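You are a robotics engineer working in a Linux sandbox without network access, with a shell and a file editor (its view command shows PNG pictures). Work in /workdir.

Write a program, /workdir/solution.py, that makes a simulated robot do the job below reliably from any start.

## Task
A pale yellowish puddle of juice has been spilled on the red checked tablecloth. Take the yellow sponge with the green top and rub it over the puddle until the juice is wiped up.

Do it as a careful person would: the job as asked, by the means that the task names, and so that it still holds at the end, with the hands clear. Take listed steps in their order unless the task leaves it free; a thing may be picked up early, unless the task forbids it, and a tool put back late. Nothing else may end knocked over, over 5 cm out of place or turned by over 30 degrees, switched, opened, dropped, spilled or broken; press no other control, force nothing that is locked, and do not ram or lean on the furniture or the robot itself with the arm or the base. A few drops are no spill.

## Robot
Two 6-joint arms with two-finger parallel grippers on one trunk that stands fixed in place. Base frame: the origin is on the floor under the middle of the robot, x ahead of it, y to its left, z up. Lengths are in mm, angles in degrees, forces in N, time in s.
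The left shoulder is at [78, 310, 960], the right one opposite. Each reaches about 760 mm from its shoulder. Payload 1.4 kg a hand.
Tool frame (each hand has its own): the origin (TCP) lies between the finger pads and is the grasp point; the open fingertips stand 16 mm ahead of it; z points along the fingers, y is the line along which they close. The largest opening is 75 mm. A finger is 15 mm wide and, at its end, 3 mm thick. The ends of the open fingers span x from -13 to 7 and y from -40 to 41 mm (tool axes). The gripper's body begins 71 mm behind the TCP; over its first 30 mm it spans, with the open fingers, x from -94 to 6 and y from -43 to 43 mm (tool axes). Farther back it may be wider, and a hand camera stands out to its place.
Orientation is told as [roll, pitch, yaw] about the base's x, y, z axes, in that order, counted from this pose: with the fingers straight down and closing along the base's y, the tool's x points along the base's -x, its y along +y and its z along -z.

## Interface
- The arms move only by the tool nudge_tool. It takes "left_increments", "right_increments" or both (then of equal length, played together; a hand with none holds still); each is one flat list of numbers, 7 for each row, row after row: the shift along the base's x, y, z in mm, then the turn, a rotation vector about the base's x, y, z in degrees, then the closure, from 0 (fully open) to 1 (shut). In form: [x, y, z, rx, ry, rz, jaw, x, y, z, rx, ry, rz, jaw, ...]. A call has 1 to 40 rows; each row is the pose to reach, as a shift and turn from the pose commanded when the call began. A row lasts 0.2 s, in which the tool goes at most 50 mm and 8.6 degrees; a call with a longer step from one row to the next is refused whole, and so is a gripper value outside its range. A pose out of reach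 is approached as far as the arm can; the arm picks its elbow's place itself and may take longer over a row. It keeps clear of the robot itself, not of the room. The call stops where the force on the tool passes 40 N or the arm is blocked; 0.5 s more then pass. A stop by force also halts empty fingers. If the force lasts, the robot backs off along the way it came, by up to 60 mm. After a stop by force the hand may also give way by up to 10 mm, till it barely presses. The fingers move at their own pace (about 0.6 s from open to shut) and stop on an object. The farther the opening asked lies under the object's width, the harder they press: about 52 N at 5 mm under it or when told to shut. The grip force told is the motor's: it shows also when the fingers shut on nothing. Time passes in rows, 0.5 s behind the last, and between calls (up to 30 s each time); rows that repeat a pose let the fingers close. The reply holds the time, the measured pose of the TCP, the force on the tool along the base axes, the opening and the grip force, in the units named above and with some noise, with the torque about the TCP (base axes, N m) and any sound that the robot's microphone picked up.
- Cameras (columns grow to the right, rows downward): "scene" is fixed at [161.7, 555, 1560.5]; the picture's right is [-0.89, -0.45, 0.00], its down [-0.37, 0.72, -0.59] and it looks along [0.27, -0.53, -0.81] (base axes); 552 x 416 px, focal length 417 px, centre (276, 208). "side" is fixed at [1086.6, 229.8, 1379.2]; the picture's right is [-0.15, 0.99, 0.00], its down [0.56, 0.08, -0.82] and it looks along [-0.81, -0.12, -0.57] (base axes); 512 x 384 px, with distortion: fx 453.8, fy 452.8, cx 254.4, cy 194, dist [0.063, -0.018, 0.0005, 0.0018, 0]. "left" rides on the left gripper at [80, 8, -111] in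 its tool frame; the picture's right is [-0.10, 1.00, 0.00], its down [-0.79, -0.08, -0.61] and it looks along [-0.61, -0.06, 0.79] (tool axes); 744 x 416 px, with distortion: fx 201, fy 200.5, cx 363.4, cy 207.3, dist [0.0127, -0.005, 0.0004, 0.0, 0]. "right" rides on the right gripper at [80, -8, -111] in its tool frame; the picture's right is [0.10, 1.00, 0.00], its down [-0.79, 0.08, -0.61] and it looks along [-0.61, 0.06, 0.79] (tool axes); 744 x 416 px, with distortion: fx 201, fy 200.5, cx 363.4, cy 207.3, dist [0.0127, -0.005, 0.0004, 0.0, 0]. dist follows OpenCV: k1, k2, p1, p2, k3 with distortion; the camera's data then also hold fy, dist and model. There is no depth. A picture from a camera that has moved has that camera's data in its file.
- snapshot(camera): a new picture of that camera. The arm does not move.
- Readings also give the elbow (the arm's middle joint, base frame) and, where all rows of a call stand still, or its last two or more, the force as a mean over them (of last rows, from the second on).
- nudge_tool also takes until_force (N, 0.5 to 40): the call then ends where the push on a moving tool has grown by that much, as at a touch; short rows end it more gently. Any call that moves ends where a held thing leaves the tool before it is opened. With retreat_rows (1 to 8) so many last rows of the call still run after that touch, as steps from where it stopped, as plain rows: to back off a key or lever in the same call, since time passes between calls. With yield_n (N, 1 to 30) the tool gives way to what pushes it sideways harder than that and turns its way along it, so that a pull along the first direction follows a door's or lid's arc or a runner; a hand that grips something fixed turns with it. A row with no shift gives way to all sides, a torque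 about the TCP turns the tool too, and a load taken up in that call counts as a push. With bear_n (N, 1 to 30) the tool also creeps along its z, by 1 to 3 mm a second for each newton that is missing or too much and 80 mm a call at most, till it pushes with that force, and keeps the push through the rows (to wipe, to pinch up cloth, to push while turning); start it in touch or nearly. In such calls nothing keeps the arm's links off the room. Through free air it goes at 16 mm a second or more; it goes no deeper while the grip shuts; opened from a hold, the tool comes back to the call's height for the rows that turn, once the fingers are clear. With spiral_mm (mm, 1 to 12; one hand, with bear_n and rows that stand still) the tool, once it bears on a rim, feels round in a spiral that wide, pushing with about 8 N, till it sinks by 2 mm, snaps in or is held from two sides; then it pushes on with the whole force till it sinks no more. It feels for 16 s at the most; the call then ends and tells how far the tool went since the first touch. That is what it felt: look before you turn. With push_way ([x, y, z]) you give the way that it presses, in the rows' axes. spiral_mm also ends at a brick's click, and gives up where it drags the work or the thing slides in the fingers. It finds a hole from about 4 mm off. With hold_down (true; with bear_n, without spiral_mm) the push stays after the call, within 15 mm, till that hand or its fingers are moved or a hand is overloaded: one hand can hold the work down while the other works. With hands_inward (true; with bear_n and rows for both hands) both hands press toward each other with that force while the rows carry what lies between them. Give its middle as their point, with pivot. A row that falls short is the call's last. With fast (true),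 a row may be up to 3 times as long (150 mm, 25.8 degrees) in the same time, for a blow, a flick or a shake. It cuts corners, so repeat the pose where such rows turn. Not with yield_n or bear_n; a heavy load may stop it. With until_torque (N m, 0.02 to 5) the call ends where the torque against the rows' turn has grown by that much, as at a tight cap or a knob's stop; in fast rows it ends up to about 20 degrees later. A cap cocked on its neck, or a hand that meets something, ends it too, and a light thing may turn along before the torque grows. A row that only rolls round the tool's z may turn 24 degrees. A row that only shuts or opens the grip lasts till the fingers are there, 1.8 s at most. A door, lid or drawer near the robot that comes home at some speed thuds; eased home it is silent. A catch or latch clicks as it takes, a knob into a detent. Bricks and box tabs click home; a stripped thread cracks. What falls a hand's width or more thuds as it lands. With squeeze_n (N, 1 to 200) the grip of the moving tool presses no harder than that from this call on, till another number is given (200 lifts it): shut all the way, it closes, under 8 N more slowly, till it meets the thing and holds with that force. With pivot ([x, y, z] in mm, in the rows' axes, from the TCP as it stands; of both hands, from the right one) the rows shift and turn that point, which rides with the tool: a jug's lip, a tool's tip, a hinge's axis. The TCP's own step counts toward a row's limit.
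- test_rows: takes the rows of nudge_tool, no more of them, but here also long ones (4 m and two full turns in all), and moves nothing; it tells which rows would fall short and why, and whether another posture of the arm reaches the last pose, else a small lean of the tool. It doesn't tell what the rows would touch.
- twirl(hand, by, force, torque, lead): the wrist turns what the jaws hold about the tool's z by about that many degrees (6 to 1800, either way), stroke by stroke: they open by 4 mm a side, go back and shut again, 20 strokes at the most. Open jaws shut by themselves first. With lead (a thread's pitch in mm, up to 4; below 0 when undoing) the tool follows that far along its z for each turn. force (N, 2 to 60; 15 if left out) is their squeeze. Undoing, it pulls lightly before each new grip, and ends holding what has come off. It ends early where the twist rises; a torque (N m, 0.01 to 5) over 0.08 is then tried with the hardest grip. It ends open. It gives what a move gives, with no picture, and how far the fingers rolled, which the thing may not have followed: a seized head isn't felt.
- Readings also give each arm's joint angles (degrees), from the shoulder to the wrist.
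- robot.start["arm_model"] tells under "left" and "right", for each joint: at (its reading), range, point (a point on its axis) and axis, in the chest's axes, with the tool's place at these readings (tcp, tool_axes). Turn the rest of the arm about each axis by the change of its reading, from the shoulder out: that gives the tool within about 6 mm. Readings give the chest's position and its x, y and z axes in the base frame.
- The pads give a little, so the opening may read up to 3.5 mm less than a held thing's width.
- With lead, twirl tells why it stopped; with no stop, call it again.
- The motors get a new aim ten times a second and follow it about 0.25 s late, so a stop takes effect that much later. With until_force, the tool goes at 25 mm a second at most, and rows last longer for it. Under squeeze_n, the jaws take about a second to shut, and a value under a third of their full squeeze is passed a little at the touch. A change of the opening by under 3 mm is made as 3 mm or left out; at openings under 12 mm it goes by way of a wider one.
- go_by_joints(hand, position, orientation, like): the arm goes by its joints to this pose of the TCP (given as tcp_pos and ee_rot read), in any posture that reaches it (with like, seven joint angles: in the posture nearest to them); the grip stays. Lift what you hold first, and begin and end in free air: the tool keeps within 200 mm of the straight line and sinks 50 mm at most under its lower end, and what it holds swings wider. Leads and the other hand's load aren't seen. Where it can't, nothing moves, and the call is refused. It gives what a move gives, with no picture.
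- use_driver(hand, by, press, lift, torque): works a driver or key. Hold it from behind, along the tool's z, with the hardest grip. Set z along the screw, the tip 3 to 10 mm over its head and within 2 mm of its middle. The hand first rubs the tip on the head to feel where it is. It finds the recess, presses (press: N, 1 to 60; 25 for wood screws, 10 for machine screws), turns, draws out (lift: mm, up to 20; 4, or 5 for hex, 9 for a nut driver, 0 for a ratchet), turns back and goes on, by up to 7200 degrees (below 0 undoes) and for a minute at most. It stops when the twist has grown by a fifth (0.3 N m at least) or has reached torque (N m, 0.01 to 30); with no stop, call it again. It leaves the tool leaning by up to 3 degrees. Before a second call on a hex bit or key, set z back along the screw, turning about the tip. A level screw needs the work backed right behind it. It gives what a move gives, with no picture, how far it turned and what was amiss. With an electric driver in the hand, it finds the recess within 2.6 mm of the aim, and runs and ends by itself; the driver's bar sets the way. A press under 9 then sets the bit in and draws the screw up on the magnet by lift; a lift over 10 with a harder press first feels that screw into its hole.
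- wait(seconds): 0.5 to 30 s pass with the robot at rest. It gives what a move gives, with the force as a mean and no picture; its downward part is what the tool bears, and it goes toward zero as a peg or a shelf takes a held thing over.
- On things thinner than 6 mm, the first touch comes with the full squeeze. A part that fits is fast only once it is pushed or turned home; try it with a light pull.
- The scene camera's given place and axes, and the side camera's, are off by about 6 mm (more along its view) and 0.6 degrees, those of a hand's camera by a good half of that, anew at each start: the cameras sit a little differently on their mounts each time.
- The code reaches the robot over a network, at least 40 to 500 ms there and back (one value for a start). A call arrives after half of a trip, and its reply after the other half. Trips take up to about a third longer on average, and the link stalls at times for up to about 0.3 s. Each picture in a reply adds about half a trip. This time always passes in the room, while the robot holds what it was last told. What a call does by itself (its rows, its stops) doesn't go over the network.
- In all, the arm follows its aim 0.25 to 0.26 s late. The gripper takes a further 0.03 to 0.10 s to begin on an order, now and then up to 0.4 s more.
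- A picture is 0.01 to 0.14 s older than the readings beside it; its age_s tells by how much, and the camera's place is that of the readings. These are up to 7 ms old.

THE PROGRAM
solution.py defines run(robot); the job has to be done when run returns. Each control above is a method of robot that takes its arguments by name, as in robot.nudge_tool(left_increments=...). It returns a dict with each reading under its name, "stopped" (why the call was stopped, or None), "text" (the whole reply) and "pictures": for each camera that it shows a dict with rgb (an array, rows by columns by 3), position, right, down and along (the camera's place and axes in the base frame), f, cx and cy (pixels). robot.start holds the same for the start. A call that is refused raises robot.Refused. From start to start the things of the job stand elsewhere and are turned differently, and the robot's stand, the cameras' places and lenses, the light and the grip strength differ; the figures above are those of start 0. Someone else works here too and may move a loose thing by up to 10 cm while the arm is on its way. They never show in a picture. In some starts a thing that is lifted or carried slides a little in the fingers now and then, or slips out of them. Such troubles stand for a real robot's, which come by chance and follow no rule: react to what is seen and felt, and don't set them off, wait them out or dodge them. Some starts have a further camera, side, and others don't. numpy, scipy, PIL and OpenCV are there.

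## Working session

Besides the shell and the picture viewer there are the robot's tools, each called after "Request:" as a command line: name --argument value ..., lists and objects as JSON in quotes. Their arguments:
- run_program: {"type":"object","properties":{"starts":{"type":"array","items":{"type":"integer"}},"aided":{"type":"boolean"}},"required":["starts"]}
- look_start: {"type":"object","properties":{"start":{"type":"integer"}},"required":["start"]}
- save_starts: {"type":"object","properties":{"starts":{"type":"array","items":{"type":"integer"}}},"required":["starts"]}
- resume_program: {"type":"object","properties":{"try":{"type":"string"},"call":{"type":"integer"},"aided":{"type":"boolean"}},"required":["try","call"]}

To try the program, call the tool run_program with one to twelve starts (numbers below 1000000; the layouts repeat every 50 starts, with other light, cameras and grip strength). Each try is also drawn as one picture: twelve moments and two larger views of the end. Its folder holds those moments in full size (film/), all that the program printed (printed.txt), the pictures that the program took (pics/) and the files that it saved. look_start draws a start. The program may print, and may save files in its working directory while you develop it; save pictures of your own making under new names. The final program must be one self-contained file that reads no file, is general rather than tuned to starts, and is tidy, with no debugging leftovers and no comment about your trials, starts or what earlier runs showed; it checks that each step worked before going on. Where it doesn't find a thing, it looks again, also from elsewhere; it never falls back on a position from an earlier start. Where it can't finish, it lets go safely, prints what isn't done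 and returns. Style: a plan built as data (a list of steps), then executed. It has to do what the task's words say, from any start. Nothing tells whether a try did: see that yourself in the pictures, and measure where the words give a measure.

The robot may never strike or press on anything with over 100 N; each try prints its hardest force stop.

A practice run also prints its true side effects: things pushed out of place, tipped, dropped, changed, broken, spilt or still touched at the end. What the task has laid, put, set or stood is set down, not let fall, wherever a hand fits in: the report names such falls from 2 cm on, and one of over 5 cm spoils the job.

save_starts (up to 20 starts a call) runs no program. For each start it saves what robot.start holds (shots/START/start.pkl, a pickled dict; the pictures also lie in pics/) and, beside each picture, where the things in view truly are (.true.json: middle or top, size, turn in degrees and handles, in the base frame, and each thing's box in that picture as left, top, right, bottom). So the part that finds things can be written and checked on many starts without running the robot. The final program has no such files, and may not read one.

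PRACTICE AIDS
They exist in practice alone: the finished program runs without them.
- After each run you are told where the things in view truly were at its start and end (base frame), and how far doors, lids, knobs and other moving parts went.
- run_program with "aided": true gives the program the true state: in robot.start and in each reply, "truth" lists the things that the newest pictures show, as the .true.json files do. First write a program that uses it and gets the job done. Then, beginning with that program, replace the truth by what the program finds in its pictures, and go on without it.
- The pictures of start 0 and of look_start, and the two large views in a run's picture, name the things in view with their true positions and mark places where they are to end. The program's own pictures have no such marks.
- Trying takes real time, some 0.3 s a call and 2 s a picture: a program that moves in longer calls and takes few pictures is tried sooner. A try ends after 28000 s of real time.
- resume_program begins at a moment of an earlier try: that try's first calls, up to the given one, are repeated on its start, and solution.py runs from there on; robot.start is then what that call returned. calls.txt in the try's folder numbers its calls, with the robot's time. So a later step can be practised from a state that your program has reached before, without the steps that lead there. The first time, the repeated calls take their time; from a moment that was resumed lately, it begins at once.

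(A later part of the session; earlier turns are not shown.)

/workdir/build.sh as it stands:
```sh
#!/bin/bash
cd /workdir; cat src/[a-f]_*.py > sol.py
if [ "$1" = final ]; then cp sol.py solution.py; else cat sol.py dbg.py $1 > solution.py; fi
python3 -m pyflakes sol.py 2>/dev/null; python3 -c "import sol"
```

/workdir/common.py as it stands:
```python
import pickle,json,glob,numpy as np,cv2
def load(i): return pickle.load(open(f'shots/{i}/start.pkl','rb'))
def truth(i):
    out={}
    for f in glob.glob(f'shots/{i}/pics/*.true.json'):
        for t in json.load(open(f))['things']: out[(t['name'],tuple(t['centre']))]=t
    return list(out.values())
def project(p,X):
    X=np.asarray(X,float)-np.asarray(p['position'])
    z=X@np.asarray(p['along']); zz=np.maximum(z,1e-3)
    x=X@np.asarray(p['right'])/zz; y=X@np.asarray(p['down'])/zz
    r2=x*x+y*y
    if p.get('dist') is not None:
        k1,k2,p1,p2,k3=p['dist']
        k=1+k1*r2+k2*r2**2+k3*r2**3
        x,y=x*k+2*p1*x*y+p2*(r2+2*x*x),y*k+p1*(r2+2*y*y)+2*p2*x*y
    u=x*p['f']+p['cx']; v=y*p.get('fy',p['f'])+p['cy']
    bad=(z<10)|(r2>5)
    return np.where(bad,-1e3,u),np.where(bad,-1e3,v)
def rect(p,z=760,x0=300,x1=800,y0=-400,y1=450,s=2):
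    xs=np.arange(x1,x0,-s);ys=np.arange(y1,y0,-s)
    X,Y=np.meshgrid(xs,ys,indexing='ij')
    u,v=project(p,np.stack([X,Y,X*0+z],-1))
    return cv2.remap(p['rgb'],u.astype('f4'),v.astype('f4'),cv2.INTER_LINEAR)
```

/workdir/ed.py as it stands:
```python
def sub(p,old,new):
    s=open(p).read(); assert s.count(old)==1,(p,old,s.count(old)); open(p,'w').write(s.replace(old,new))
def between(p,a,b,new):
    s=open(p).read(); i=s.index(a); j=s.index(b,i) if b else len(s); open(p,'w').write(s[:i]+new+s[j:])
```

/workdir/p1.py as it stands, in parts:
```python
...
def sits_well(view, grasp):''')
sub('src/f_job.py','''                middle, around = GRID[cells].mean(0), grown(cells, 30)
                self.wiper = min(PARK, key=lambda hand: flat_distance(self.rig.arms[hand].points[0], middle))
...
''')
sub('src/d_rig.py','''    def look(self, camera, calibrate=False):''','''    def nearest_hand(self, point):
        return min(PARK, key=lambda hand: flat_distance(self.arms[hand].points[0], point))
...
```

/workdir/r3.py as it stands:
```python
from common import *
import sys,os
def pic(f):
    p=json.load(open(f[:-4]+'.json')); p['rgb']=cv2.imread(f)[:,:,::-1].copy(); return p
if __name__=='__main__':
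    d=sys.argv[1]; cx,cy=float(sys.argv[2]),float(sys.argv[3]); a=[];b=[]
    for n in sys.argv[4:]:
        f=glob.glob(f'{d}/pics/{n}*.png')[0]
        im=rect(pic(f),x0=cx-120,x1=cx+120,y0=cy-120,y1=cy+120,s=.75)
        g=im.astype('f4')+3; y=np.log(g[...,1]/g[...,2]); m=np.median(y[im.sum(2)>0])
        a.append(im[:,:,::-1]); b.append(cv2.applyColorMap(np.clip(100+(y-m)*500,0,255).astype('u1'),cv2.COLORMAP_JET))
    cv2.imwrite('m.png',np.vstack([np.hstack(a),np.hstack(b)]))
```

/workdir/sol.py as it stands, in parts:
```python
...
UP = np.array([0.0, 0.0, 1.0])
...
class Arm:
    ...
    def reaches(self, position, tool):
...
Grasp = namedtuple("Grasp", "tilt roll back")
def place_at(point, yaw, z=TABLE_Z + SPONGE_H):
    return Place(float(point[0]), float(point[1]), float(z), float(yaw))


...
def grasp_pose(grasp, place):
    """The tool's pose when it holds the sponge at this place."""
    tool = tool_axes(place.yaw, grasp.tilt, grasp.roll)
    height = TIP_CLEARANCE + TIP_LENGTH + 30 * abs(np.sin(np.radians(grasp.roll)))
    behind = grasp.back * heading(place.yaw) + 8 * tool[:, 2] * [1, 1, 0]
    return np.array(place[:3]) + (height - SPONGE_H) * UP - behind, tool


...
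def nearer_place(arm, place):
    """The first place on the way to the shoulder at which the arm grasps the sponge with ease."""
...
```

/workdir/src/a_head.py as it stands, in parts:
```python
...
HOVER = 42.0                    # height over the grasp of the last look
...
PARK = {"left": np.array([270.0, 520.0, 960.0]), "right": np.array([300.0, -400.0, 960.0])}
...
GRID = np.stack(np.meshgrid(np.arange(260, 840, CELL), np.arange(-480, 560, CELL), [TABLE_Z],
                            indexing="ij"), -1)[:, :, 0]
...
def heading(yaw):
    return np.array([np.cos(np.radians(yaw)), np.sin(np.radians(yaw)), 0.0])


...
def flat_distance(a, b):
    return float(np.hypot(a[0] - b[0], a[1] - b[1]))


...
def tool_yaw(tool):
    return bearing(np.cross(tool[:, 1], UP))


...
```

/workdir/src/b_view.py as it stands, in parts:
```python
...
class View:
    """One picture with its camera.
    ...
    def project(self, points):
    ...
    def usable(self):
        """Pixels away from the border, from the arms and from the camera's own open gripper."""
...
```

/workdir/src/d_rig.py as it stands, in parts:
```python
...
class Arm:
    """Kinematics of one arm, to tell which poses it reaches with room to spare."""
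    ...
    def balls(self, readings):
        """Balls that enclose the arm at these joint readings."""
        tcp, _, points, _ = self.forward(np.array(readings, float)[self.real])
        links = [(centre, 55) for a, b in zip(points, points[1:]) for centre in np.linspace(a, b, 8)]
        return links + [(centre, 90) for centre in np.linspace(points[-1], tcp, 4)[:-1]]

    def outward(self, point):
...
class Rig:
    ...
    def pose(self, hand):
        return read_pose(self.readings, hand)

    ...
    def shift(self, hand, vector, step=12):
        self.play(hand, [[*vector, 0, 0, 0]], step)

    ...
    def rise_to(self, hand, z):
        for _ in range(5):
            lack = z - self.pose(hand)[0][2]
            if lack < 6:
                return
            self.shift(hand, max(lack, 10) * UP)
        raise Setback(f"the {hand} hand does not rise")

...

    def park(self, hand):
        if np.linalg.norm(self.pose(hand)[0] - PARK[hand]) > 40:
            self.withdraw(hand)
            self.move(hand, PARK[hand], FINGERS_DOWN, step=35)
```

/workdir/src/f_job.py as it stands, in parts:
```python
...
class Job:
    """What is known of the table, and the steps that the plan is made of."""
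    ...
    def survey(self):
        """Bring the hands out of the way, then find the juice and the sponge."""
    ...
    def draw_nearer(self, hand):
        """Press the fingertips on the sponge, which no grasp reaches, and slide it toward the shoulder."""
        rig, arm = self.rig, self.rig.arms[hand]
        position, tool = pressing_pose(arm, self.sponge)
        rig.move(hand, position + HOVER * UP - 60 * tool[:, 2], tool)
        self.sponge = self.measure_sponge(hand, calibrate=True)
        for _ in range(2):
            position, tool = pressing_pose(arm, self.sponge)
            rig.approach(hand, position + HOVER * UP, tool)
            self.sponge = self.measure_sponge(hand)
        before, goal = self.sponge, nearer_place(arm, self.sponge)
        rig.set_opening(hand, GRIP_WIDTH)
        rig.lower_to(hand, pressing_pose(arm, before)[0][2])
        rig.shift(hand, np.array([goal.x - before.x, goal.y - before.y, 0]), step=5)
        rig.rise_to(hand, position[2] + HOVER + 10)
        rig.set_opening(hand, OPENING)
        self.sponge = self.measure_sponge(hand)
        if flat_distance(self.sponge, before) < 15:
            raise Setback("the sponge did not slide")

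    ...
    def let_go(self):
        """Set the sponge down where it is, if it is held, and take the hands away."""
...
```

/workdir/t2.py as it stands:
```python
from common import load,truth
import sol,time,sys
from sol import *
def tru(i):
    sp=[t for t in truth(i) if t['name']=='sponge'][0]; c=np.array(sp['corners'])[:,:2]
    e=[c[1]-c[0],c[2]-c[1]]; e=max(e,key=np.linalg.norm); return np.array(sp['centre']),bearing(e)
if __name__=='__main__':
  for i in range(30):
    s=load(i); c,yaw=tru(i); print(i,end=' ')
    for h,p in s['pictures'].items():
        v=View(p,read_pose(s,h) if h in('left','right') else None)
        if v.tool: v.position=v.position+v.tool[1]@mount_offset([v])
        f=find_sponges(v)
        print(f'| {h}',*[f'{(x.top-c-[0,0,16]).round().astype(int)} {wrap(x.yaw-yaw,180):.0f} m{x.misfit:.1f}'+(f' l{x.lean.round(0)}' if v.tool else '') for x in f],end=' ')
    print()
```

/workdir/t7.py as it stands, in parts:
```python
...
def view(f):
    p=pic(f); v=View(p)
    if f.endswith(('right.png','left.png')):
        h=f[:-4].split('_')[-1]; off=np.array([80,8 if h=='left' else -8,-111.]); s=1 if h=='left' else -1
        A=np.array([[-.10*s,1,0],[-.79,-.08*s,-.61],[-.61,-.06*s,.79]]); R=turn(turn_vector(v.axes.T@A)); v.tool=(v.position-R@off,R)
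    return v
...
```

```bash
cd /workdir && grep -v stroke runs/031_start33/trace.txt | head -90 | cut -c1-190
```

```text
[0.0] rise_to left 850.0 ->  @[300.3, 553.0, 949.9] [0.8, 0.0, 0.1] F[-0.1, -0.1, -0.3] g75.0/0.0 
[0.0] withdraw left ->  @[300.3, 553.0, 949.9] [0.8, 0.0, 0.1] F[-0.1, -0.1, -0.3] g75.0/0.0 
[1.7] move left [270.0, 520.0, 960.0] .. ->  @[269.6, 524.0, 960.1] [0.2, 0.2, 0.0] F[3.9, 3.7, 1.5] g75.0/0.1 
[1.7] rise_to right 850.0 ->  @[309.8, -120.6, 948.4] [0.3, 0.1, 0.2] F[-0.3, 0.3, 0.5] g75.0/0.1 
[1.7] withdraw right ->  @[309.8, -120.6, 948.4] [0.3, 0.1, 0.2] F[-0.3, 0.3, 0.5] g75.0/0.1 
[4.3] move right [300.0, -400.0, 960.0] .. ->  @[295.4, -402.7, 958.7] [-0.4, 0.1, -0.1] F[-5.6, 3.3, -2.9] g75.0/0.1 
[10.3] move right [532.0, -53.6, 865.0] .. ->  @[539.3, -52.0, 872.0] [0.6, -20.6, 27.1] F[-11.5, -6.4, -2.5] g75.0/0.0 
[10.3] rise_to right 850.0 ->  @[539.3, -52.0, 872.0] [0.6, -20.6, 27.1] F[-11.5, -6.4, -2.5] g75.0/0.0 
[10.3] withdraw right ->  @[539.3, -52.0, 872.0] [0.6, -20.6, 27.1] F[-11.5, -6.4, -2.5] g75.0/0.0 
[14.8] move right [300.0, -400.0, 960.0] .. ->  @[299.4, -393.2, 951.0] [0.1, 0.6, 0.4] F[0.4, 0.7, -1.0] g75.0/0.1 
[14.8] find_puddle -> (19668, [549.0, -50.0, 760.0])  
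[14.8] find_sponge -> P(616,182,792.0,84)  
[14.8] handover_place [P(577,191,792.0,84)] [P(524,-147,792.0,14)] -> P(489,140,792.0,35)  (1.8s)
[14.8] plan -> park(right) draw_nearer(left) park(right) pick_up(left,handover,()) lay_down(left,handover) park(left) pick_up(right,handover,[P(524,-147,792.0,14)]) wipe() lay_down(right,han
[25.5] move left [590.9, 187.6, 896.4] .. ->  @[591.5, 186.3, 898.9] [-0.2, -26.1, -12.0] F[-13.4, 4.0, -2.7] g75.0/0.0 
[25.5] measure_sponge left -> P(603,178,797.1,80)  
[29.6] approach left [603.2, 178.1, 847.1] .. ->  @[604.7, 177.0, 853.5] [-0.3, -24.8, -12.5] F[-4.4, 1.9, 1.1] g75.0/0.0 
[29.6] measure_sponge left -> P(604,177,797.9,80)  
[32.9] approach left [603.8, 176.8, 847.9] .. ->  @[602.3, 177.5, 847.8] [0.4, -25.0, -12.9] F[0.4, 0.4, 2.0] g75.0/0.0 
[32.9] measure_sponge left -> P(603,177,797.8,80)  
[35.2] shift left [0.0, 0.0, 0.0] ->  @[602.2, 177.4, 847.6] [0.4, -25.0, -12.9] F[-1.8, 0.2, 1.2] g35.9/0.1 
[35.2] set_opening left 36.0 ->  @[602.2, 177.4, 847.6] [0.4, -25.0, -12.9] F[-1.8, 0.2, 1.2] g35.9/0.1 
[37.4] shift left [-0.0, -0.0, -29.8] ->  @[605.6, 175.9, 818.8] [0.4, -25.1, -12.9] F[-0.7, -0.1, 1.3] g35.9/0.1 
[39.0] shift left [-0.0, -0.0, -13.0] ->  @[606.0, 175.7, 810.5] [0.4, -25.4, -12.9] F[1.0, -0.4, 2.7] g35.9/0.1 
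[40.1] shift left [-0.0, -0.0, -4.7] ->  @[607.3, 176.8, 808.1] [0.3, -25.7, -12.7] F[6.1, -3.0, 5.7] g35.9/0.1 
[40.1] lower_to left 805.8 ->  @[607.3, 176.8, 808.1] [0.3, -25.7, -12.7] F[6.1, -3.0, 5.7] g35.9/0.1 
[42.3] shift left [-29.3, 6.6, 0.0] ->  @[597.3, 177.7, 810.7] [0.3, -30.2, -12.9] F[7.2, -1.3, 2.6] g35.9/0.1 
[44.0] shift left [0.0, 0.0, 47.2] ->  @[568.6, 184.4, 826.4] [0.3, -23.1, -12.9] F[0.5, 0.9, -3.5] g35.9/0.0 
[45.6] shift left [0.0, 0.0, 31.5] ->  @[570.2, 184.1, 858.2] [0.3, -23.2, -12.9] F[1.9, -0.3, -2.2] g35.9/0.0 
[45.6] rise_to left 857.9 ->  @[570.2, 184.1, 858.2] [0.3, -23.2, -12.9] F[1.9, -0.3, -2.2] g35.9/0.0 
[47.0] shift left [0.0, 0.0, 0.0] ->  @[570.6, 184.2, 859.4] [0.3, -23.4, -12.9] F[4.8, -1.1, 0.0] g75.0/0.1 
[47.0] set_opening left 75.0 ->  @[570.6, 184.2, 859.4] [0.3, -23.4, -12.9] F[4.8, -1.1, 0.0] g75.0/0.1 
[47.0] measure_sponge left -> P(604,177,797.8,81)  
[47.0] draw_nearer left -> EXC  
[47.0] rise_to left 850.0 ->  @[570.6, 184.2, 859.4] [0.3, -23.4, -12.9] F[4.8, -1.1, 0.0] g75.0/0.1 
[47.0] withdraw left ->  @[570.6, 184.2, 859.4] [0.3, -23.4, -12.9] F[4.8, -1.1, 0.0] g75.0/0.1 
[51.5] move left [270.0, 520.0, 960.0] .. ->  @[275.2, 515.8, 972.6] [0.3, -1.4, 0.1] F[0.4, 0.3, 0.6] g75.0/0.1 
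[51.5] let_go ->   
[51.5] find_sponge -> P(604,177,797.8,81)  
[51.5] handover_place [P(575,183,792.0,81)] [P(524,-147,792.0,14)] -> P(489,140,792.0,35)  
[51.5] plan -> park(right) draw_nearer(left) park(right) pick_up(left,handover,()) lay_down(left,handover) park(left) pick_up(right,handover,[P(524,-147,792.0,14)]) wipe() lay_down(right,han
[59.4] move left [579.7, 182.4, 902.1] .. ->  @[577.1, 186.1, 906.2] [-0.3, -25.1, -12.8] F[-11.0, 3.4, -2.2] g75.0/0.1 
[59.4] measure_sponge left -> P(604,178,796.8,81)  
[64.0] approach left [604.5, 178.4, 846.8] .. ->  @[608.0, 178.2, 850.8] [-0.1, -25.4, -12.4] F[0.4, 0.4, 1.5] g75.0/0.1 
[64.0] measure_sponge left -> P(603,178,798.2,81)  
[67.7] approach left [603.4, 177.7, 848.2] .. ->  @[600.0, 178.5, 840.8] [0.1, -24.2, -12.8] F[9.4, -1.6, 0.5] g75.0/0.0 
[67.7] measure_sponge left -> P(604,177,798.0,81)  
[69.8] shift left [0.0, 0.0, 0.0] ->  @[599.3, 178.4, 839.9] [0.1, -24.1, -12.9] F[4.1, -0.2, 0.6] g35.9/0.0 
[69.8] set_opening left 36.0 ->  @[599.3, 178.4, 839.9] [0.1, -24.1, -12.9] F[4.1, -0.2, 0.6] g35.9/0.0 
[71.7] shift left [-0.0, -0.0, -21.9] ->  @[601.9, 177.7, 824.5] [0.1, -24.9, -12.9] F[0.0, 0.1, 2.0] g35.9/0.1 
[73.5] shift left [-0.0, -0.0, -18.5] ->  @[602.8, 177.3, 810.3] [0.1, -24.9, -12.9] F[-2.4, 1.2, 3.2] g35.9/0.0 
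[74.7] shift left [-0.0, -0.0, -4.3] ->  @[603.1, 177.4, 808.9] [0.1, -25.1, -12.8] F[3.8, -0.5, 3.6] g35.9/0.1 
[74.7] lower_to left 806.0 ->  @[603.1, 177.4, 808.9] [0.1, -25.1, -12.8] F[3.8, -0.5, 3.6] g35.9/0.1 
[77.0] shift left [-29.3, 6.6, 0.0] ->  @[592.4, 180.0, 810.5] [0.1, -29.4, -12.8] F[7.0, -0.9, 1.7] g35.9/0.1 
[78.8] shift left [0.0, 0.0, 47.7] ->  @[565.2, 185.6, 829.6] [0.1, -22.8, -12.9] F[-4.1, 1.8, -2.4] g35.9/0.1 
[80.3] shift left [0.0, 0.0, 28.6] ->  @[567.1, 185.6, 858.0] [0.1, -23.0, -12.9] F[-0.8, 0.5, -1.8] g35.9/0.2 
[80.3] rise_to left 858.2 ->  @[567.1, 185.6, 858.0] [0.1, -23.0, -12.9] F[-0.8, 0.5, -1.8] g35.9/0.2 
[81.7] shift left [0.0, 0.0, 0.0] ->  @[567.9, 185.6, 859.4] [0.2, -23.1, -12.9] F[0.0, 0.1, -2.0] g75.0/0.1 
[81.7] set_opening left 75.0 ->  @[567.9, 185.6, 859.4] [0.2, -23.1, -12.9] F[0.0, 0.1, -2.0] g75.0/0.1 
[81.7] measure_sponge left -> P(605,177,797.4,81)  
[81.7] draw_nearer left -> EXC  
[81.7] rise_to left 850.0 ->  @[567.9, 185.6, 859.4] [0.2, -23.1, -12.9] F[0.0, 0.1, -2.0] g75.0/0.1 
[81.7] withdraw left ->  @[567.9, 185.6, 859.4] [0.2, -23.1, -12.9] F[0.0, 0.1, -2.0] g75.0/0.1 
[86.2] move left [270.0, 520.0, 960.0] .. ->  @[274.3, 515.1, 970.2] [0.1, -1.3, 0.3] F[-3.9, -3.4, -1.4] g75.0/0.0 
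[86.2] let_go ->   
[86.2] find_sponge -> P(605,177,797.4,81)  
[86.2] handover_place [P(576,184,792.0,81)] [P(524,-147,792.0,14)] -> P(489,140,792.0,35)  
[86.2] plan -> park(right) draw_nearer(left) park(right) pick_up(left,handover,()) lay_down(left,handover) park(left) pick_up(right,handover,[P(524,-147,792.0,14)]) wipe() lay_down(right,han
[93.6] move left [580.3, 182.7, 901.8] .. ->  @[577.7, 185.8, 908.0] [-0.2, -25.3, -13.1] F[-12.6, 3.1, -2.4] g75.0/0.2 
[93.6] measure_sponge left -> P(605,179,797.0,81)  
[98.8] approach left [605.2, 178.8, 847.0] .. ->  @[607.7, 178.5, 850.2] [0.2, -25.0, -12.6] F[0.8, 0.8, 2.8] g75.0/0.1 
[98.8] measure_sponge left -> P(604,178,798.3,81)  
[102.3] approach left [604.5, 178.2, 848.3] .. ->  @[605.0, 179.4, 846.1] [-0.1, -24.7, -12.5] F[0.9, -0.6, 1.4] g75.0/0.1 
[102.3] measure_sponge left -> P(604,178,798.3,81)  
[104.5] shift left [0.0, 0.0, 0.0] ->  @[603.6, 180.0, 841.2] [-0.1, -24.4, -12.5] F[0.6, 0.0, -0.5] g35.9/0.0 
[104.5] set_opening left 36.0 ->  @[603.6, 180.0, 841.2] [-0.1, -24.4, -12.5] F[0.6, 0.0, -0.5] g35.9/0.0 
[106.4] shift left [-0.0, -0.0, -22.9] ->  @[604.5, 179.2, 824.2] [-0.1, -24.9, -12.5] F[0.8, -0.3, 1.9] g35.9/0.1 
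[108.2] shift left [-0.0, -0.0, -17.9] ->  @[605.8, 178.9, 812.4] [-0.1, -25.3, -12.5] F[-1.7, 0.6, 1.9] g35.9/0.0 
[109.6] shift left [-0.0, -0.0, -6.1] ->  @[606.9, 178.0, 810.3] [-0.1, -25.5, -12.5] F[-0.1, 0.5, 4.1] g35.9/0.1 
[109.6] lower_to left 806.3 ->  @[606.9, 178.0, 810.3] [-0.1, -25.5, -12.5] F[-0.1, 0.5, 4.1] g35.9/0.1 
[111.7] shift left [-29.3, 6.6, 0.0] ->  @[597.8, 179.4, 810.6] [-0.1, -29.9, -12.6] F[7.9, -1.5, 2.4] g35.9/0.0 
[113.4] shift left [0.0, 0.0, 47.7] ->  @[570.0, 185.7, 825.1] [-0.1, -23.1, -12.6] F[0.2, -0.1, -2.8] g35.9/0.1 
[115.0] shift left [0.0, 0.0, 33.2] ->  @[570.9, 185.6, 862.6] [-0.1, -23.1, -12.6] F[-2.9, 1.8, -1.2] g35.9/0.1 
[115.0] rise_to left 858.3 ->  @[570.9, 185.6, 862.6] [-0.1, -23.1, -12.6] F[-2.9, 1.8, -1.2] g35.9/0.1 
[116.3] shift left [0.0, 0.0, 0.0] ->  @[570.9, 185.2, 863.0] [-0.1, -23.2, -12.3] F[0.9, 0.0, -2.2] g75.0/0.1 
[116.3] set_opening left 75.0 ->  @[570.9, 185.2, 863.0] [-0.1, -23.2, -12.3] F[0.9, 0.0, -2.2] g75.0/0.1 
[116.3] measure_sponge left -> P(606,178,797.7,83)  
[116.3] draw_nearer left -> EXC  (1.9s)
[116.3] rise_to left 850.0 ->  @[570.9, 185.2, 863.0] [-0.1, -23.2, -12.3] F[0.9, 0.0, -2.2] g75.0/0.1 
[116.3] withdraw left ->  @[570.9, 185.2, 863.0] [-0.1, -23.2, -12.3] F[0.9, 0.0, -2.2] g75.0/0.1 
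```

View /workdir/runs/031_start33/film.png

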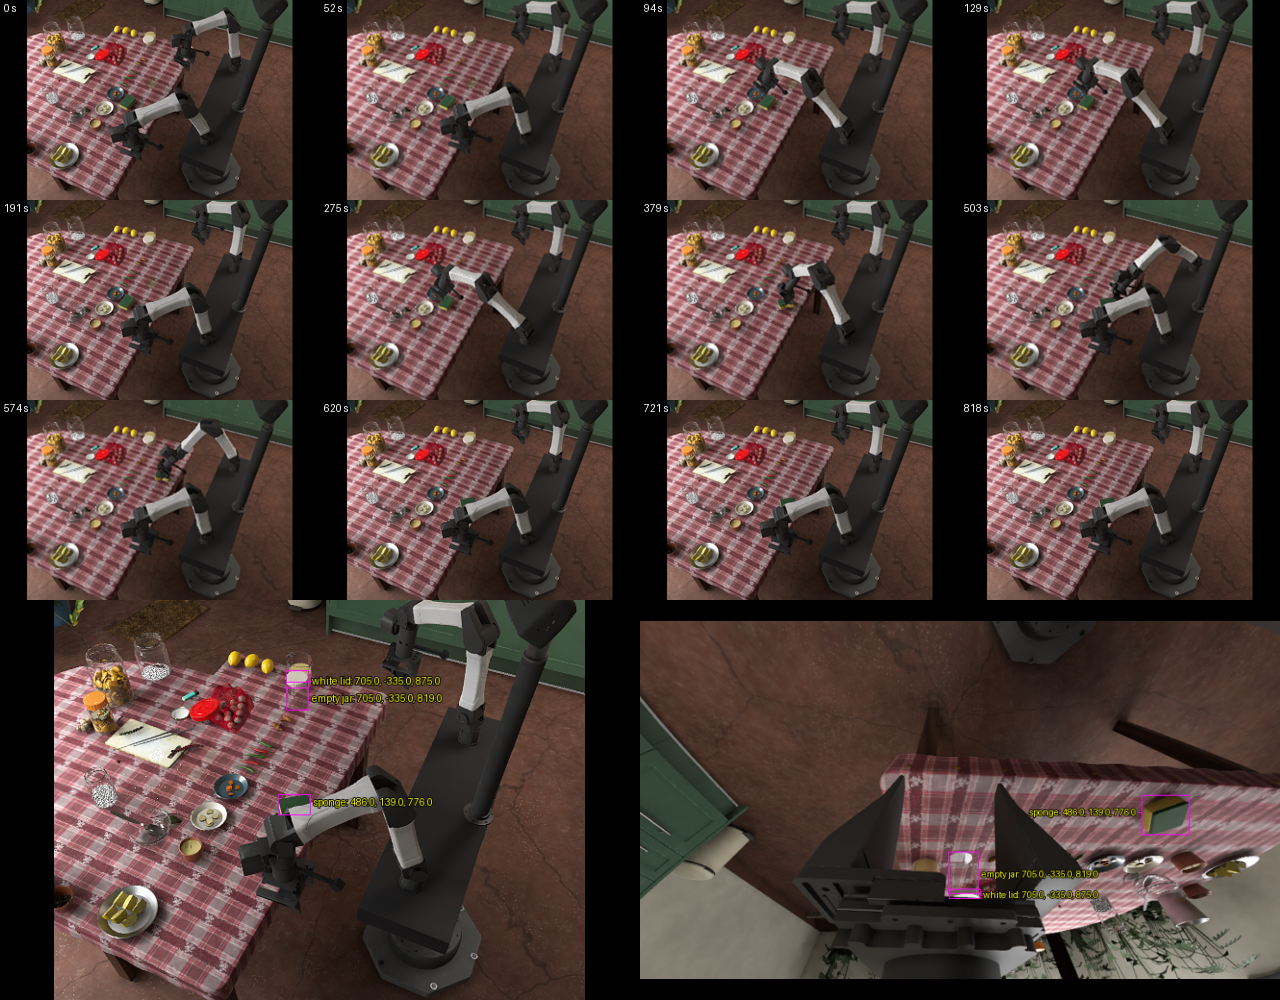

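```bash
cd /workdir && grep -E "find_juice|plan|wipe|pick_up|lay_down" runs/031_start33/trace.txt | tail -32 | cut -c1-160; python3 t12.py 031; python3 - <<'EOF'
import cv2
im=cv2.imread('/workdir/m.png'); cv2.imwrite('/workdir/m.png',cv2.resize(im,None,fx=1.5,fy=1.5))
EOF
ls runs/031_start33/*.pkl; ls runs/031_start33/pics | sort -n | tail -22 | tr '\n' ' '
```

```text
[51.5] plan -> park(right) draw_nearer(left) park(right) pick_up(left,handover,()) lay_down(left,handover) park(left) pick_up(right,handover,[P(524,-147,792.0,1
[86.2] plan -> park(right) draw_nearer(left) park(right) pick_up(left,handover,()) lay_down(left,handover) park(left) pick_up(right,handover,[P(524,-147,792.0,1
[120.9] plan -> park(right) draw_nearer(left) park(right) pick_up(left,handover,()) lay_down(left,handover) park(left) pick_up(right,handover,[P(524,-147,792.0,
[156.4] plan -> park(right) draw_nearer(left) park(right) pick_up(left,handover,()) lay_down(left,handover) park(left) pick_up(right,handover,[P(524,-147,792.0,
[190.5] plan -> park(right) draw_nearer(left) park(right) pick_up(left,handover,()) lay_down(left,handover) park(left) pick_up(right,handover,[P(524,-147,792.0,
[224.5] plan -> park(right) draw_nearer(left) park(right) pick_up(left,handover,()) lay_down(left,handover) park(left) pick_up(right,handover,[P(524,-147,792.0,
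[259.4] plan -> park(right) draw_nearer(left) park(right) pick_up(left,handover,()) lay_down(left,handover) park(left) pick_up(right,handover,[P(524,-147,792.0,
[293.1] plan -> park(right) pick_up(left,handover,()) lay_down(left,handover) park(left) pick_up(right,handover,[P(524,-147,792.0,14)]) wipe() lay_down(right,ha
[300.4] pick_up left handover () -> EXC  
[306.6] plan -> park(right) draw_nearer(left) park(right) pick_up(left,handover,()) lay_down(left,handover) park(left) pick_up(right,handover,[P(524,-147,792.0,
[341.5] plan -> park(right) pick_up(left,handover,()) lay_down(left,handover) park(left) pick_up(right,handover,[P(524,-147,792.0,14)]) wipe() lay_down(right,ha
[367.9] pick_up left handover () ->   (1.6s)
[392.7] lay_down left handover ->   
[420.8] pick_up right handover [P(524,-147,792.0,14)] ->   
[480.1] wipe ->   
[505.2] lay_down right handover ->   
[513.0] find_juice -> (224, [463.0, -80.0, 760.0])  
[522.3] plan -> park(left) pick_up(right,handover,[P(496,-125,792.0,14)]) wipe() lay_down(right,handover) check_cloth() park(right) pick_up(left,home,()) lay_do
[551.5] pick_up right handover [P(496,-125,792.0,14)] ->   
[583.8] wipe ->   
[610.2] lay_down right handover ->   
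[618.1] find_juice -> (172, [457.0, -86.0, 760.0])  
[627.4] plan -> park(left) pick_up(right,handover,[P(496,-133,792.0,14)]) wipe() lay_down(right,handover) check_cloth() park(right) pick_up(left,home,()) lay_do
[651.9] pick_up right handover [P(496,-133,792.0,14)] ->   
[684.1] wipe ->   
[711.2] lay_down right handover ->   
[719.0] find_juice -> (220, [459.0, -83.0, 760.0])  
[728.7] plan -> park(left) pick_up(right,handover,[P(494,-128,792.0,14)]) wipe() lay_down(right,handover) check_cloth() park(right) pick_up(left,home,()) lay_do
[752.4] pick_up right handover [P(494,-128,792.0,14)] ->   
[784.9] wipe ->   
[808.7] lay_down right handover ->   
[816.5] find_juice -> (352, [468.0, -75.0, 760.0])  
runs/031_start33/find_juice1.pkl
runs/031_start33/find_juice2.pkl
runs/031_start33/find_juice3.pkl
runs/031_start33/find_juice4.pkl
runs/031_start33/find_puddle0.pkl
467_right.json 467_right.png 470_right.json 470_right.png 473_right.json 473_right.png 476_right.json 476_right.png 480_right.json 480_right.png 482_right.json 482_right.png 485_right.json 485_right.png 494_right.json 494_right.png 496_right.json 496_right.png 498_scene.json 498_scene.png 499_side.json 499_side.png 
```

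View /workdir/m.png

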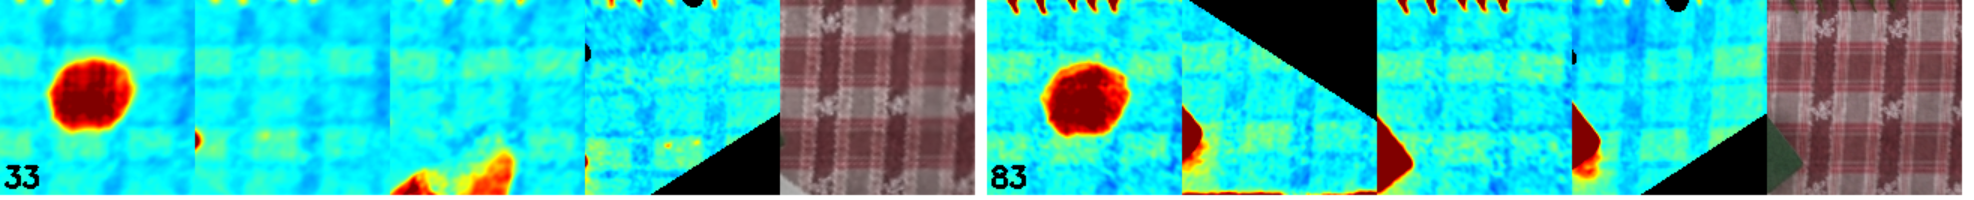

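```bash
cd /workdir && cat > t28.py <<'EOF'
from t7 import *
import pickle
d='runs/031_start33/'
v=view(d+'pics/499_side.png'); im=cv2.imread(d+'pics/499_side.png')
J=pickle.load(open(d+'find_juice4.pkl','rb')); j=np.unpackbits(J['juice'])[:GRID[...,0].size].reshape(GRID.shape[:2])>0
p=v.project(GRID[j]).mean(0); print(p)
big=cv2.resize(im,None,fx=2,fy=2); cv2.circle(big,tuple((p*2).astype(int).tolist()),14,(255,255,0),1)
cv2.imwrite('m.png',big)
EOF
python3 t28.py
```

```text
[296.90159524 151.10526161]
```

View /workdir/m.png

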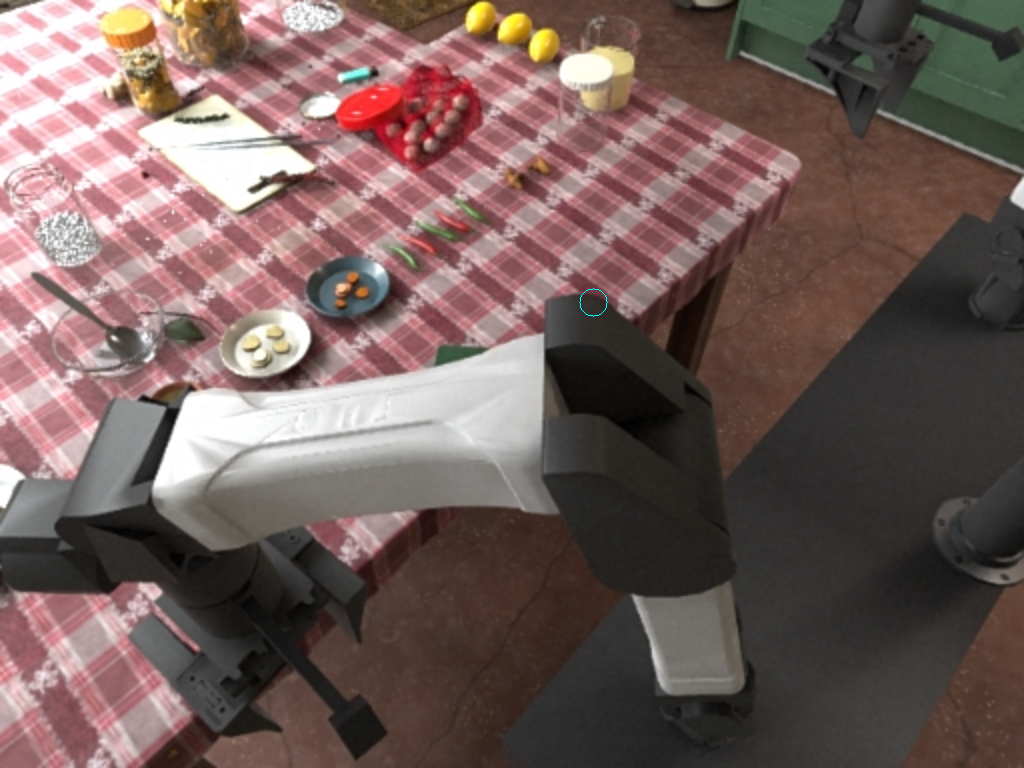

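```bash
cd /workdir && cat > p2.py <<'EOF'
from ed import sub
sub('src/d_rig.py','''        links = [(centre, 55) for a, b in zip(points, points[1:]) for centre in np.linspace(a, b, 8)]
        return links + [(centre, 90) for centre in np.linspace(points[-1], tcp, 4)[:-1]]
''','''        links = [(centre, 55) for a, b in zip(points, points[1:]) for centre in np.linspace(a, b, 8)]
        return links + [(centre, 90) for centre in [points[2], *np.linspace(points[-1], tcp, 4)[:-1]]]
''')
EOF
python3 p2.py; ./build.sh; cat t7.py | head -30; cat > t29.py <<'EOF'
from t7 import *
from t2 import load
ims=[]
for i in range(30):
    st=load(i); arms={h:Arm(st,h) for h in PARK}
    balls=[b for h,a in arms.items() for b in a.balls(st[h+'_joint angles'])]
    for c in('scene','side'):
        if c in st['pictures']:
            v=View(st['pictures'][c],balls=balls)
            e=v.project(np.array(st['left_elbow']))
            if 40<e[0]<v.rgb.shape[1]-40 and 40<e[1]<v.rgb.shape[0]-40 and np.linalg.norm(np.array(st['left_elbow'])-v.position)<700:
                im=v.rgb.astype('u1')[:,:,::-1].copy(); cs=cv2.findContours(v.usable().astype('u1'),cv2.RETR_LIST,cv2.CHAIN_APPROX_NONE)[0]; cv2.drawContours(im,cs,-1,(255,255,0),1)
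                ims.append(cv2.resize(im,(400,300)))
print(len(ims)); ims=ims[:12]
while len(ims)%4: ims.append(ims[0]*0)
cv2.imwrite('m.png',np.vstack([np.hstack(ims[k:k+4]) for k in range(0,len(ims),4)]))
EOF
python3 t29.py
```

```text
# rectified views + tint + specks for the checks of a run
from r3 import *
import sol,re
from sol import *
def view(f):
    p=pic(f); v=View(p)
    if f.endswith(('right.png','left.png')):
        h=f[:-4].split('_')[-1]; off=np.array([80,8 if h=='left' else -8,-111.]); s=1 if h=='left' else -1
        A=np.array([[-.10*s,1,0],[-.79,-.08*s,-.61],[-.61,-.06*s,.79]]); R=turn(turn_vector(v.axes.T@A)); v.tool=(v.position-R@off,R)
    return v
def tiles(f,c,W=150):
    v=view(f); T=TableMap(v)
    i,j=((np.array(c)-GRID[0,0,:2])/CELL).astype(int); w=W//2; sl=np.s_[max(i-w,0):max(i-w,0)+2*w,j-w:j+w]
    im=cv2.remap(v.rgb,v.project(GRID).astype('f4'),None,1)[sl].clip(0,255).astype('u1')[:,:,::-1].copy()
    t=cv2.applyColorMap(np.clip(100+T.tint[sl]*1000,0,255).astype('u1'),cv2.COLORMAP_JET); t[~T.seen[sl]]=0
    m=im//2; m[T.marks[sl]]=(0,0,255); m[T.specks[sl]]=(0,255,255); m[T.sponge[sl]]=(0,255,0)
    o=cv2.resize(np.vstack([x[::-1,::-1] for x in(im,t,m)]),None,fx=1.4,fy=1.4); cv2.putText(o,f.split('/')[1][3:]+' '+f.split('/')[-1][:-4],(2,12),0,.45,(255,255,255)); return o
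def checks(d):
    fs=sorted(glob.glob(d+'/pics/*.png')); out=[]
    calls=[l.split() for l in open(d+'/calls.txt')]
    for k,f in enumerate(fs):
        if f.endswith('right.png') and k>3:
            v=view(f)
            if abs(v.tool[0][2]-868)<22 and v.tool[0][1]<-45 and abs(bearing(v.tool[0]-[60,-300,0])-tool_yaw(v.tool[1]))<4: out.append(k)
    return fs,out
def centre(d):
    return eval(re.search(r'find_puddle -> \(\d+, (\[.*?\])',open(d+'/trace.txt').read()).group(1))[:2]
if __name__=='__main__':
    rows=[]
    for d in sys.argv[1:]:
2
```

View /workdir/m.png

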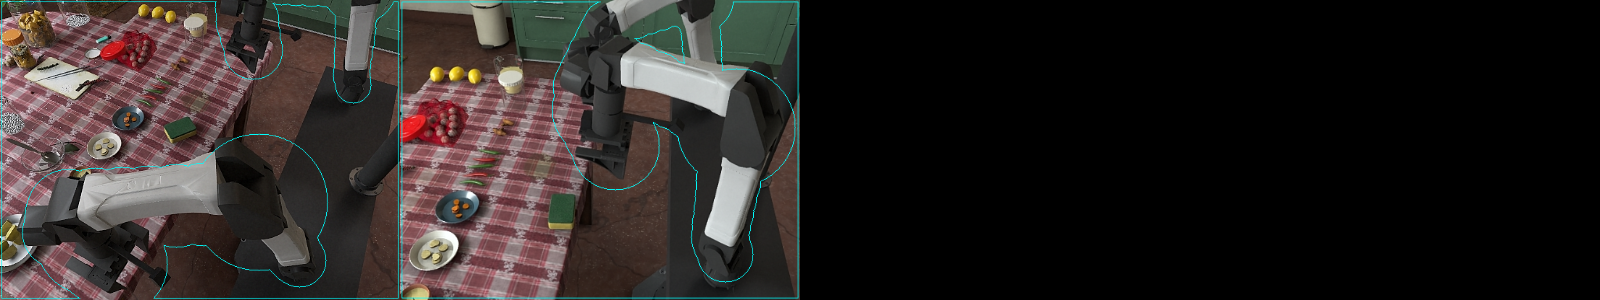

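```bash
cd /workdir && cat > p3.py <<'EOF'
from ed import sub
sub('src/d_rig.py','''        links = [(centre, 55) for a, b in zip(points, points[1:]) for centre in np.linspace(a, b, 8)]
        return links + [(centre, 90) for centre in [points[2], *np.linspace(points[-1], tcp, 4)[:-1]]]
''','''        links = [(centre, 55) for a, b in zip(points, points[1:]) for centre in np.linspace(a, b, 8)]
        forearm = zip(np.linspace(points[2], points[3], 8), np.linspace(95, 55, 8))
        return [*links, *forearm, *((centre, 90) for centre in np.linspace(points[-1], tcp, 4)[:-1])]
''')
sub('src/f_job.py','''        before, goal = self.sponge, nearer_place(arm, self.sponge)
''','''        before, way = self.sponge, flat_distance(self.sponge, nearer_place(arm, self.sponge))
''')
sub('src/f_job.py','''        rig.shift(hand, np.array([goal.x - before.x, goal.y - before.y, 0]), step=5)
        rig.rise_to(hand, position[2] + HOVER + 10)
''','''        rig.drag(hand, -heading(tool_yaw(tool)), way + 15)
        rig.rise_to(hand, position[2] + HOVER + 10)
''')
sub('src/d_rig.py','''    def park(self, hand):''','''    def drag(self, hand, direction, distance):
        """Pull till the hand, which trails its command, has gone this far."""
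        start = self.pose(hand)[0]
        for _ in range(int(distance + 60) // 10):
            self.shift(hand, 10 * direction, step=5)
            if flat_distance(self.pose(hand)[0], start) > distance:
                return

    def park(self, hand):''')
EOF
python3 p3.py; ./build.sh; python3 t29.py; cat > e7.py <<'EOF'

def run(robot):
    job=Job(robot); job.survey()
    for k in range(2):
        try: job.draw_nearer('left')
        except Setback as e: print(e)
        print(np.round(job.sponge))
    job.let_go()
EOF
./build.sh e7.py
```

```text
2
```

Request:
run_program --starts '[33,83]'

```text
start 33: the program ran to its end; ended at 86 s after 52 calls; force stops 0; side effects: sponge was laid on the spill, not wiped over it; picture: runs/032_start33/film.png
truly, at the start (base frame, mm): sponge middle [604.0, 181.0, 776.0]; chilli middle [708.0, -85.0, 763.0], turned -89.0 degrees; candle middle [690.0, 415.0, 782.0], turned -90.0 degrees; chilli middle [709.0, -51.0, 764.0], turned -90.0 degrees; turmeric root middle [709.0, -184.0, 768.0], turned -90.0 degrees; turmeric root middle [698.0, -231.0, 768.0], turned -90.0 degrees
truly, at the end (base frame, mm): sponge middle [605.0, 180.0, 776.0]; white lid middle [705.0, -335.0, 875.0], turned -90.0 degrees; empty jar middle [705.0, -335.0, 819.0], turned -90.0 degrees
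the sponge did not slide
[605. 174. 796.  78.]
the sponge did not slide
[606. 174. 796.  78.]

start 83: the program ran to its end; ended at 71 s after 52 calls; force stops 0; side effects: sponge was laid on the spill, not wiped over it; picture: runs/032_start83/film.png
truly, at the start (base frame, mm): sponge middle [604.0, 181.0, 776.0]; ginger slice middle [699.0, 269.0, 768.0], turned -20.0 degrees; turmeric slice middle [702.0, 170.0, 768.0], turned 120.0 degrees; turmeric slice middle [697.0, 136.0, 767.0], turned 50.0 degrees; ginger slice middle [704.0, 297.0, 773.0], turned -170.0 degrees; ginger slice middle [702.0, 298.0, 768.0], turned -90.0 degrees
truly, at the end (base frame, mm): sponge middle [604.0, 181.0, 776.0]; white lid middle [705.0, -335.0, 875.0], turned -90.0 degrees; empty jar middle [705.0, -335.0, 819.0], turned -90.0 degrees
the sponge did not slide
[604. 175. 794.  79.]
the sponge did not slide
[603. 176. 795.  78.]
```

```bash
cd /workdir && for s in 33 83; do awk '/set_opening left 36/{p=1} p{print} /draw_nearer/{exit}' runs/032_start$s/trace.txt | cut -c1-140; done
```

```text
[30.8] set_opening left 36.0 ->  @[602.7, 177.5, 846.8] [0.2, -24.7, -12.8] F[-3.3, 1.2, 1.9] g35.9/0.0 
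[33.0] shift left [-0.0, -0.0, -29.3] ->  @[606.9, 176.3, 819.9] [0.2, -25.0, -12.8] F[5.5, -1.0, 1.5] g35.9/0.0 
[34.6] shift left [-0.0, -0.0, -14.4] ->  @[606.9, 175.6, 809.7] [0.2, -25.2, -12.8] F[2.9, -1.0, 4.7] g35.9/0.1 
[35.7] shift left [-0.0, -0.0, -4.2] ->  @[607.6, 175.7, 808.7] [0.2, -25.4, -12.8] F[2.0, 0.0, 5.6] g35.9/0.2 
[35.7] lower_to left 805.5 ->  @[607.6, 175.7, 808.7] [0.2, -25.4, -12.8] F[2.0, 0.0, 5.6] g35.9/0.2 
[37.1] shift left [-9.8, 2.2, -0.0] ->  @[605.1, 176.1, 808.1] [0.2, -27.0, -12.8] F[6.9, -1.0, 3.1] g35.9/0.1 
[38.5] shift left [-9.8, 2.2, -0.0] ->  @[602.1, 177.1, 809.1] [0.2, -28.6, -12.8] F[7.9, -1.8, 4.1] g35.9/0.0 
[39.8] shift left [-9.8, 2.2, -0.0] ->  @[598.3, 177.5, 810.4] [0.2, -30.0, -12.8] F[8.4, -1.6, 3.8] g35.9/0.0 
[41.1] shift left [-9.8, 2.2, -0.0] ->  @[592.0, 179.3, 811.8] [0.2, -30.7, -12.8] F[6.8, -1.3, 2.7] g35.9/0.1 
[42.5] shift left [-9.8, 2.2, -0.0] ->  @[584.2, 181.0, 813.5] [0.2, -31.1, -12.8] F[6.6, -2.4, 3.8] g35.9/0.0 
[43.9] shift left [-9.8, 2.2, -0.0] ->  @[573.2, 183.3, 813.5] [0.2, -30.9, -12.8] F[4.6, -1.2, 3.2] g35.9/0.0 
[45.2] shift left [-9.8, 2.2, -0.0] ->  @[557.8, 186.9, 810.6] [0.2, -29.5, -12.8] F[5.6, -1.2, 4.6] g35.9/0.1 
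[47.0] shift left [0.0, 0.0, 47.2] ->  @[531.3, 192.6, 830.8] [0.2, -23.2, -12.9] F[0.3, 0.5, -2.1] g35.9/0.1 
[48.5] shift left [0.0, 0.0, 27.0] ->  @[531.8, 192.2, 856.7] [0.2, -23.0, -12.9] F[-3.9, 1.5, -3.3] g35.9/0.2 
[48.5] rise_to left 857.8 ->  @[531.8, 192.2, 856.7] [0.2, -23.0, -12.9] F[-3.9, 1.5, -3.3] g35.9/0.2 
[49.9] shift left [0.0, 0.0, 0.0] ->  @[532.0, 192.1, 857.0] [0.2, -23.0, -12.9] F[0.3, 0.1, -2.4] g75.0/0.1 
[49.9] set_opening left 75.0 ->  @[532.0, 192.1, 857.0] [0.2, -23.0, -12.9] F[0.3, 0.1, -2.4] g75.0/0.1 
[49.9] measure_sponge left -> P(605,174,795.7,78)  
[49.9] draw_nearer left -> EXC  
[26.2] set_opening left 36.0 ->  @[600.7, 178.6, 843.6] [0.1, -24.5, -12.9] F[-3.1, 1.4, 0.5] g36.0/0.0 
[28.0] shift left [-0.0, -0.0, -26.6] ->  @[601.8, 178.0, 819.8] [0.1, -24.7, -12.9] F[-1.5, 0.9, 1.5] g36.0/0.1 
[29.3] shift left [-0.0, -0.0, -14.8] ->  @[604.3, 177.5, 809.9] [0.0, -25.2, -12.7] F[-2.8, 0.9, 3.9] g36.0/0.1 
[30.2] shift left [-0.0, -0.0, -4.9] ->  @[604.7, 177.4, 807.3] [0.0, -25.4, -12.5] F[-3.2, 0.1, 4.7] g36.0/0.0 
[30.2] lower_to left 805.0 ->  @[604.7, 177.4, 807.3] [0.0, -25.4, -12.5] F[-3.2, 0.1, 4.7] g36.0/0.0 
[31.4] shift left [-9.8, 2.2, -0.0] ->  @[602.4, 179.1, 807.1] [-0.1, -27.1, -12.4] F[9.9, -2.6, 3.9] g36.0/0.1 
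[32.5] shift left [-9.8, 2.2, -0.0] ->  @[600.0, 178.3, 808.0] [-0.1, -28.6, -12.5] F[7.5, -1.6, 4.1] g36.0/0.0 
[33.5] shift left [-9.8, 2.2, -0.0] ->  @[595.4, 178.7, 809.9] [-0.1, -29.9, -12.6] F[7.7, -0.9, 1.8] g36.0/0.1 
[34.6] shift left [-9.8, 2.2, -0.0] ->  @[589.1, 180.2, 811.0] [-0.1, -30.7, -12.5] F[7.1, -1.2, 2.5] g36.0/0.1 
[35.6] shift left [-9.8, 2.2, -0.0] ->  @[580.5, 182.1, 813.3] [-0.1, -31.0, -12.5] F[7.8, -0.8, 2.7] g36.0/0.1 
[36.8] shift left [-9.8, 2.2, -0.0] ->  @[567.7, 184.9, 812.4] [-0.1, -30.3, -12.6] F[4.1, -1.1, 3.4] g36.0/0.0 
[37.9] shift left [-9.8, 2.2, -0.0] ->  @[552.6, 188.5, 810.0] [-0.1, -29.1, -12.5] F[4.7, -1.3, 3.9] g36.0/0.0 
[39.4] shift left [0.0, 0.0, 47.0] ->  @[529.0, 193.5, 829.3] [-0.1, -23.3, -12.6] F[-0.5, 0.0, -1.4] g36.0/0.1 
[40.6] shift left [0.0, 0.0, 27.7] ->  @[528.6, 193.6, 856.9] [-0.1, -23.2, -12.6] F[3.3, 0.3, -2.4] g36.0/0.2 
[40.6] rise_to left 857.0 ->  @[528.6, 193.6, 856.9] [-0.1, -23.2, -12.6] F[3.3, 0.3, -2.4] g36.0/0.2 
[41.7] shift left [0.0, 0.0, 0.0] ->  @[529.1, 193.6, 857.3] [0.0, -23.2, -12.6] F[1.3, 0.1, -2.3] g75.0/0.1 
[41.7] set_opening left 75.0 ->  @[529.1, 193.6, 857.3] [0.0, -23.2, -12.6] F[1.3, 0.1, -2.3] g75.0/0.1 
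[41.7] measure_sponge left -> P(604,175,794.4,79)  
[41.7] draw_nearer left -> EXC  
```

```bash
cd /workdir && cat > t30.py <<'EOF'
from t2 import *
import sol,json,glob
st=load(0)
print({k:np.round(v,1).tolist() for k,v in st['arm_model']['left'].items()})
def maxr(a,roll,tilt=0,aside=90,zs=(66,0),back=0):
    lo,hi=400,720
    for _ in range(9):
        r=(lo+hi)/2; P=place_at(a.points[0]+r*heading(-14),-14+aside)
        p,t=grasp_pose(Grasp(tilt,roll,back),P)
        if all(a.reaches(p+z*UP,t) for z in zs): lo=r
        else: hi=r
    return round(lo)
for bend in(30,20,12):
    sol.LEAST_ELBOW_BEND=bend; a=Arm(st,'left')
    print(bend,'hover',[maxr(a,-r) for r in(0,4,8,12,16,20)],'grasp only',[maxr(a,-r,zs=(0,)) for r in(0,4,8,12,16,20)])
print(a.points[0],flat_distance(a.points[0],(604,181)))
for i in range(30):
    s=load(i); T=[t for f in glob.glob(f'shots/{i}/pics/*.true.json') for t in (lambda j: j if isinstance(j,list) else j.get('things',j))(json.load(open(f)))]
    if i==0: print([t for t in T if 'sponge' in str(t)][:1])
EOF
python3 t30.py; grep -h "find_sponge" runs/02[0-9]*/trace.txt 2>/dev/null | head -0; ls shots/0 shots/0/pics | head -20
```

```text
shots/0:
pics
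start.pkl

shots/0/pics:
000_left.json
000_left.png
000_left.true.json
000_right.json
000_right.png
000_right.true.json
000_scene.json
000_scene.png
000_scene.true.json
000_side.json
000_side.png
000_side.true.jsonTraceback (most recent call last):
  File "/workdir/t30.py", line 4, in <module>
    print({k:np.round(v,1).tolist() for k,v in st['arm_model']['left'].items()})
             ~~~~~~~~^^^^^
    return _wrapfunc(a, 'round', decimals=decimals, out=out)
    return _wrapit(obj, method, *args, **kwds)
    result = getattr(arr, method)(*args, **kwds)
numpy._core._exceptions._UFuncOutputCastingError: Cannot cast ufunc 'multiply' output from dtype('float64') to dtype('bool') with casting rule 'same_kind'
```

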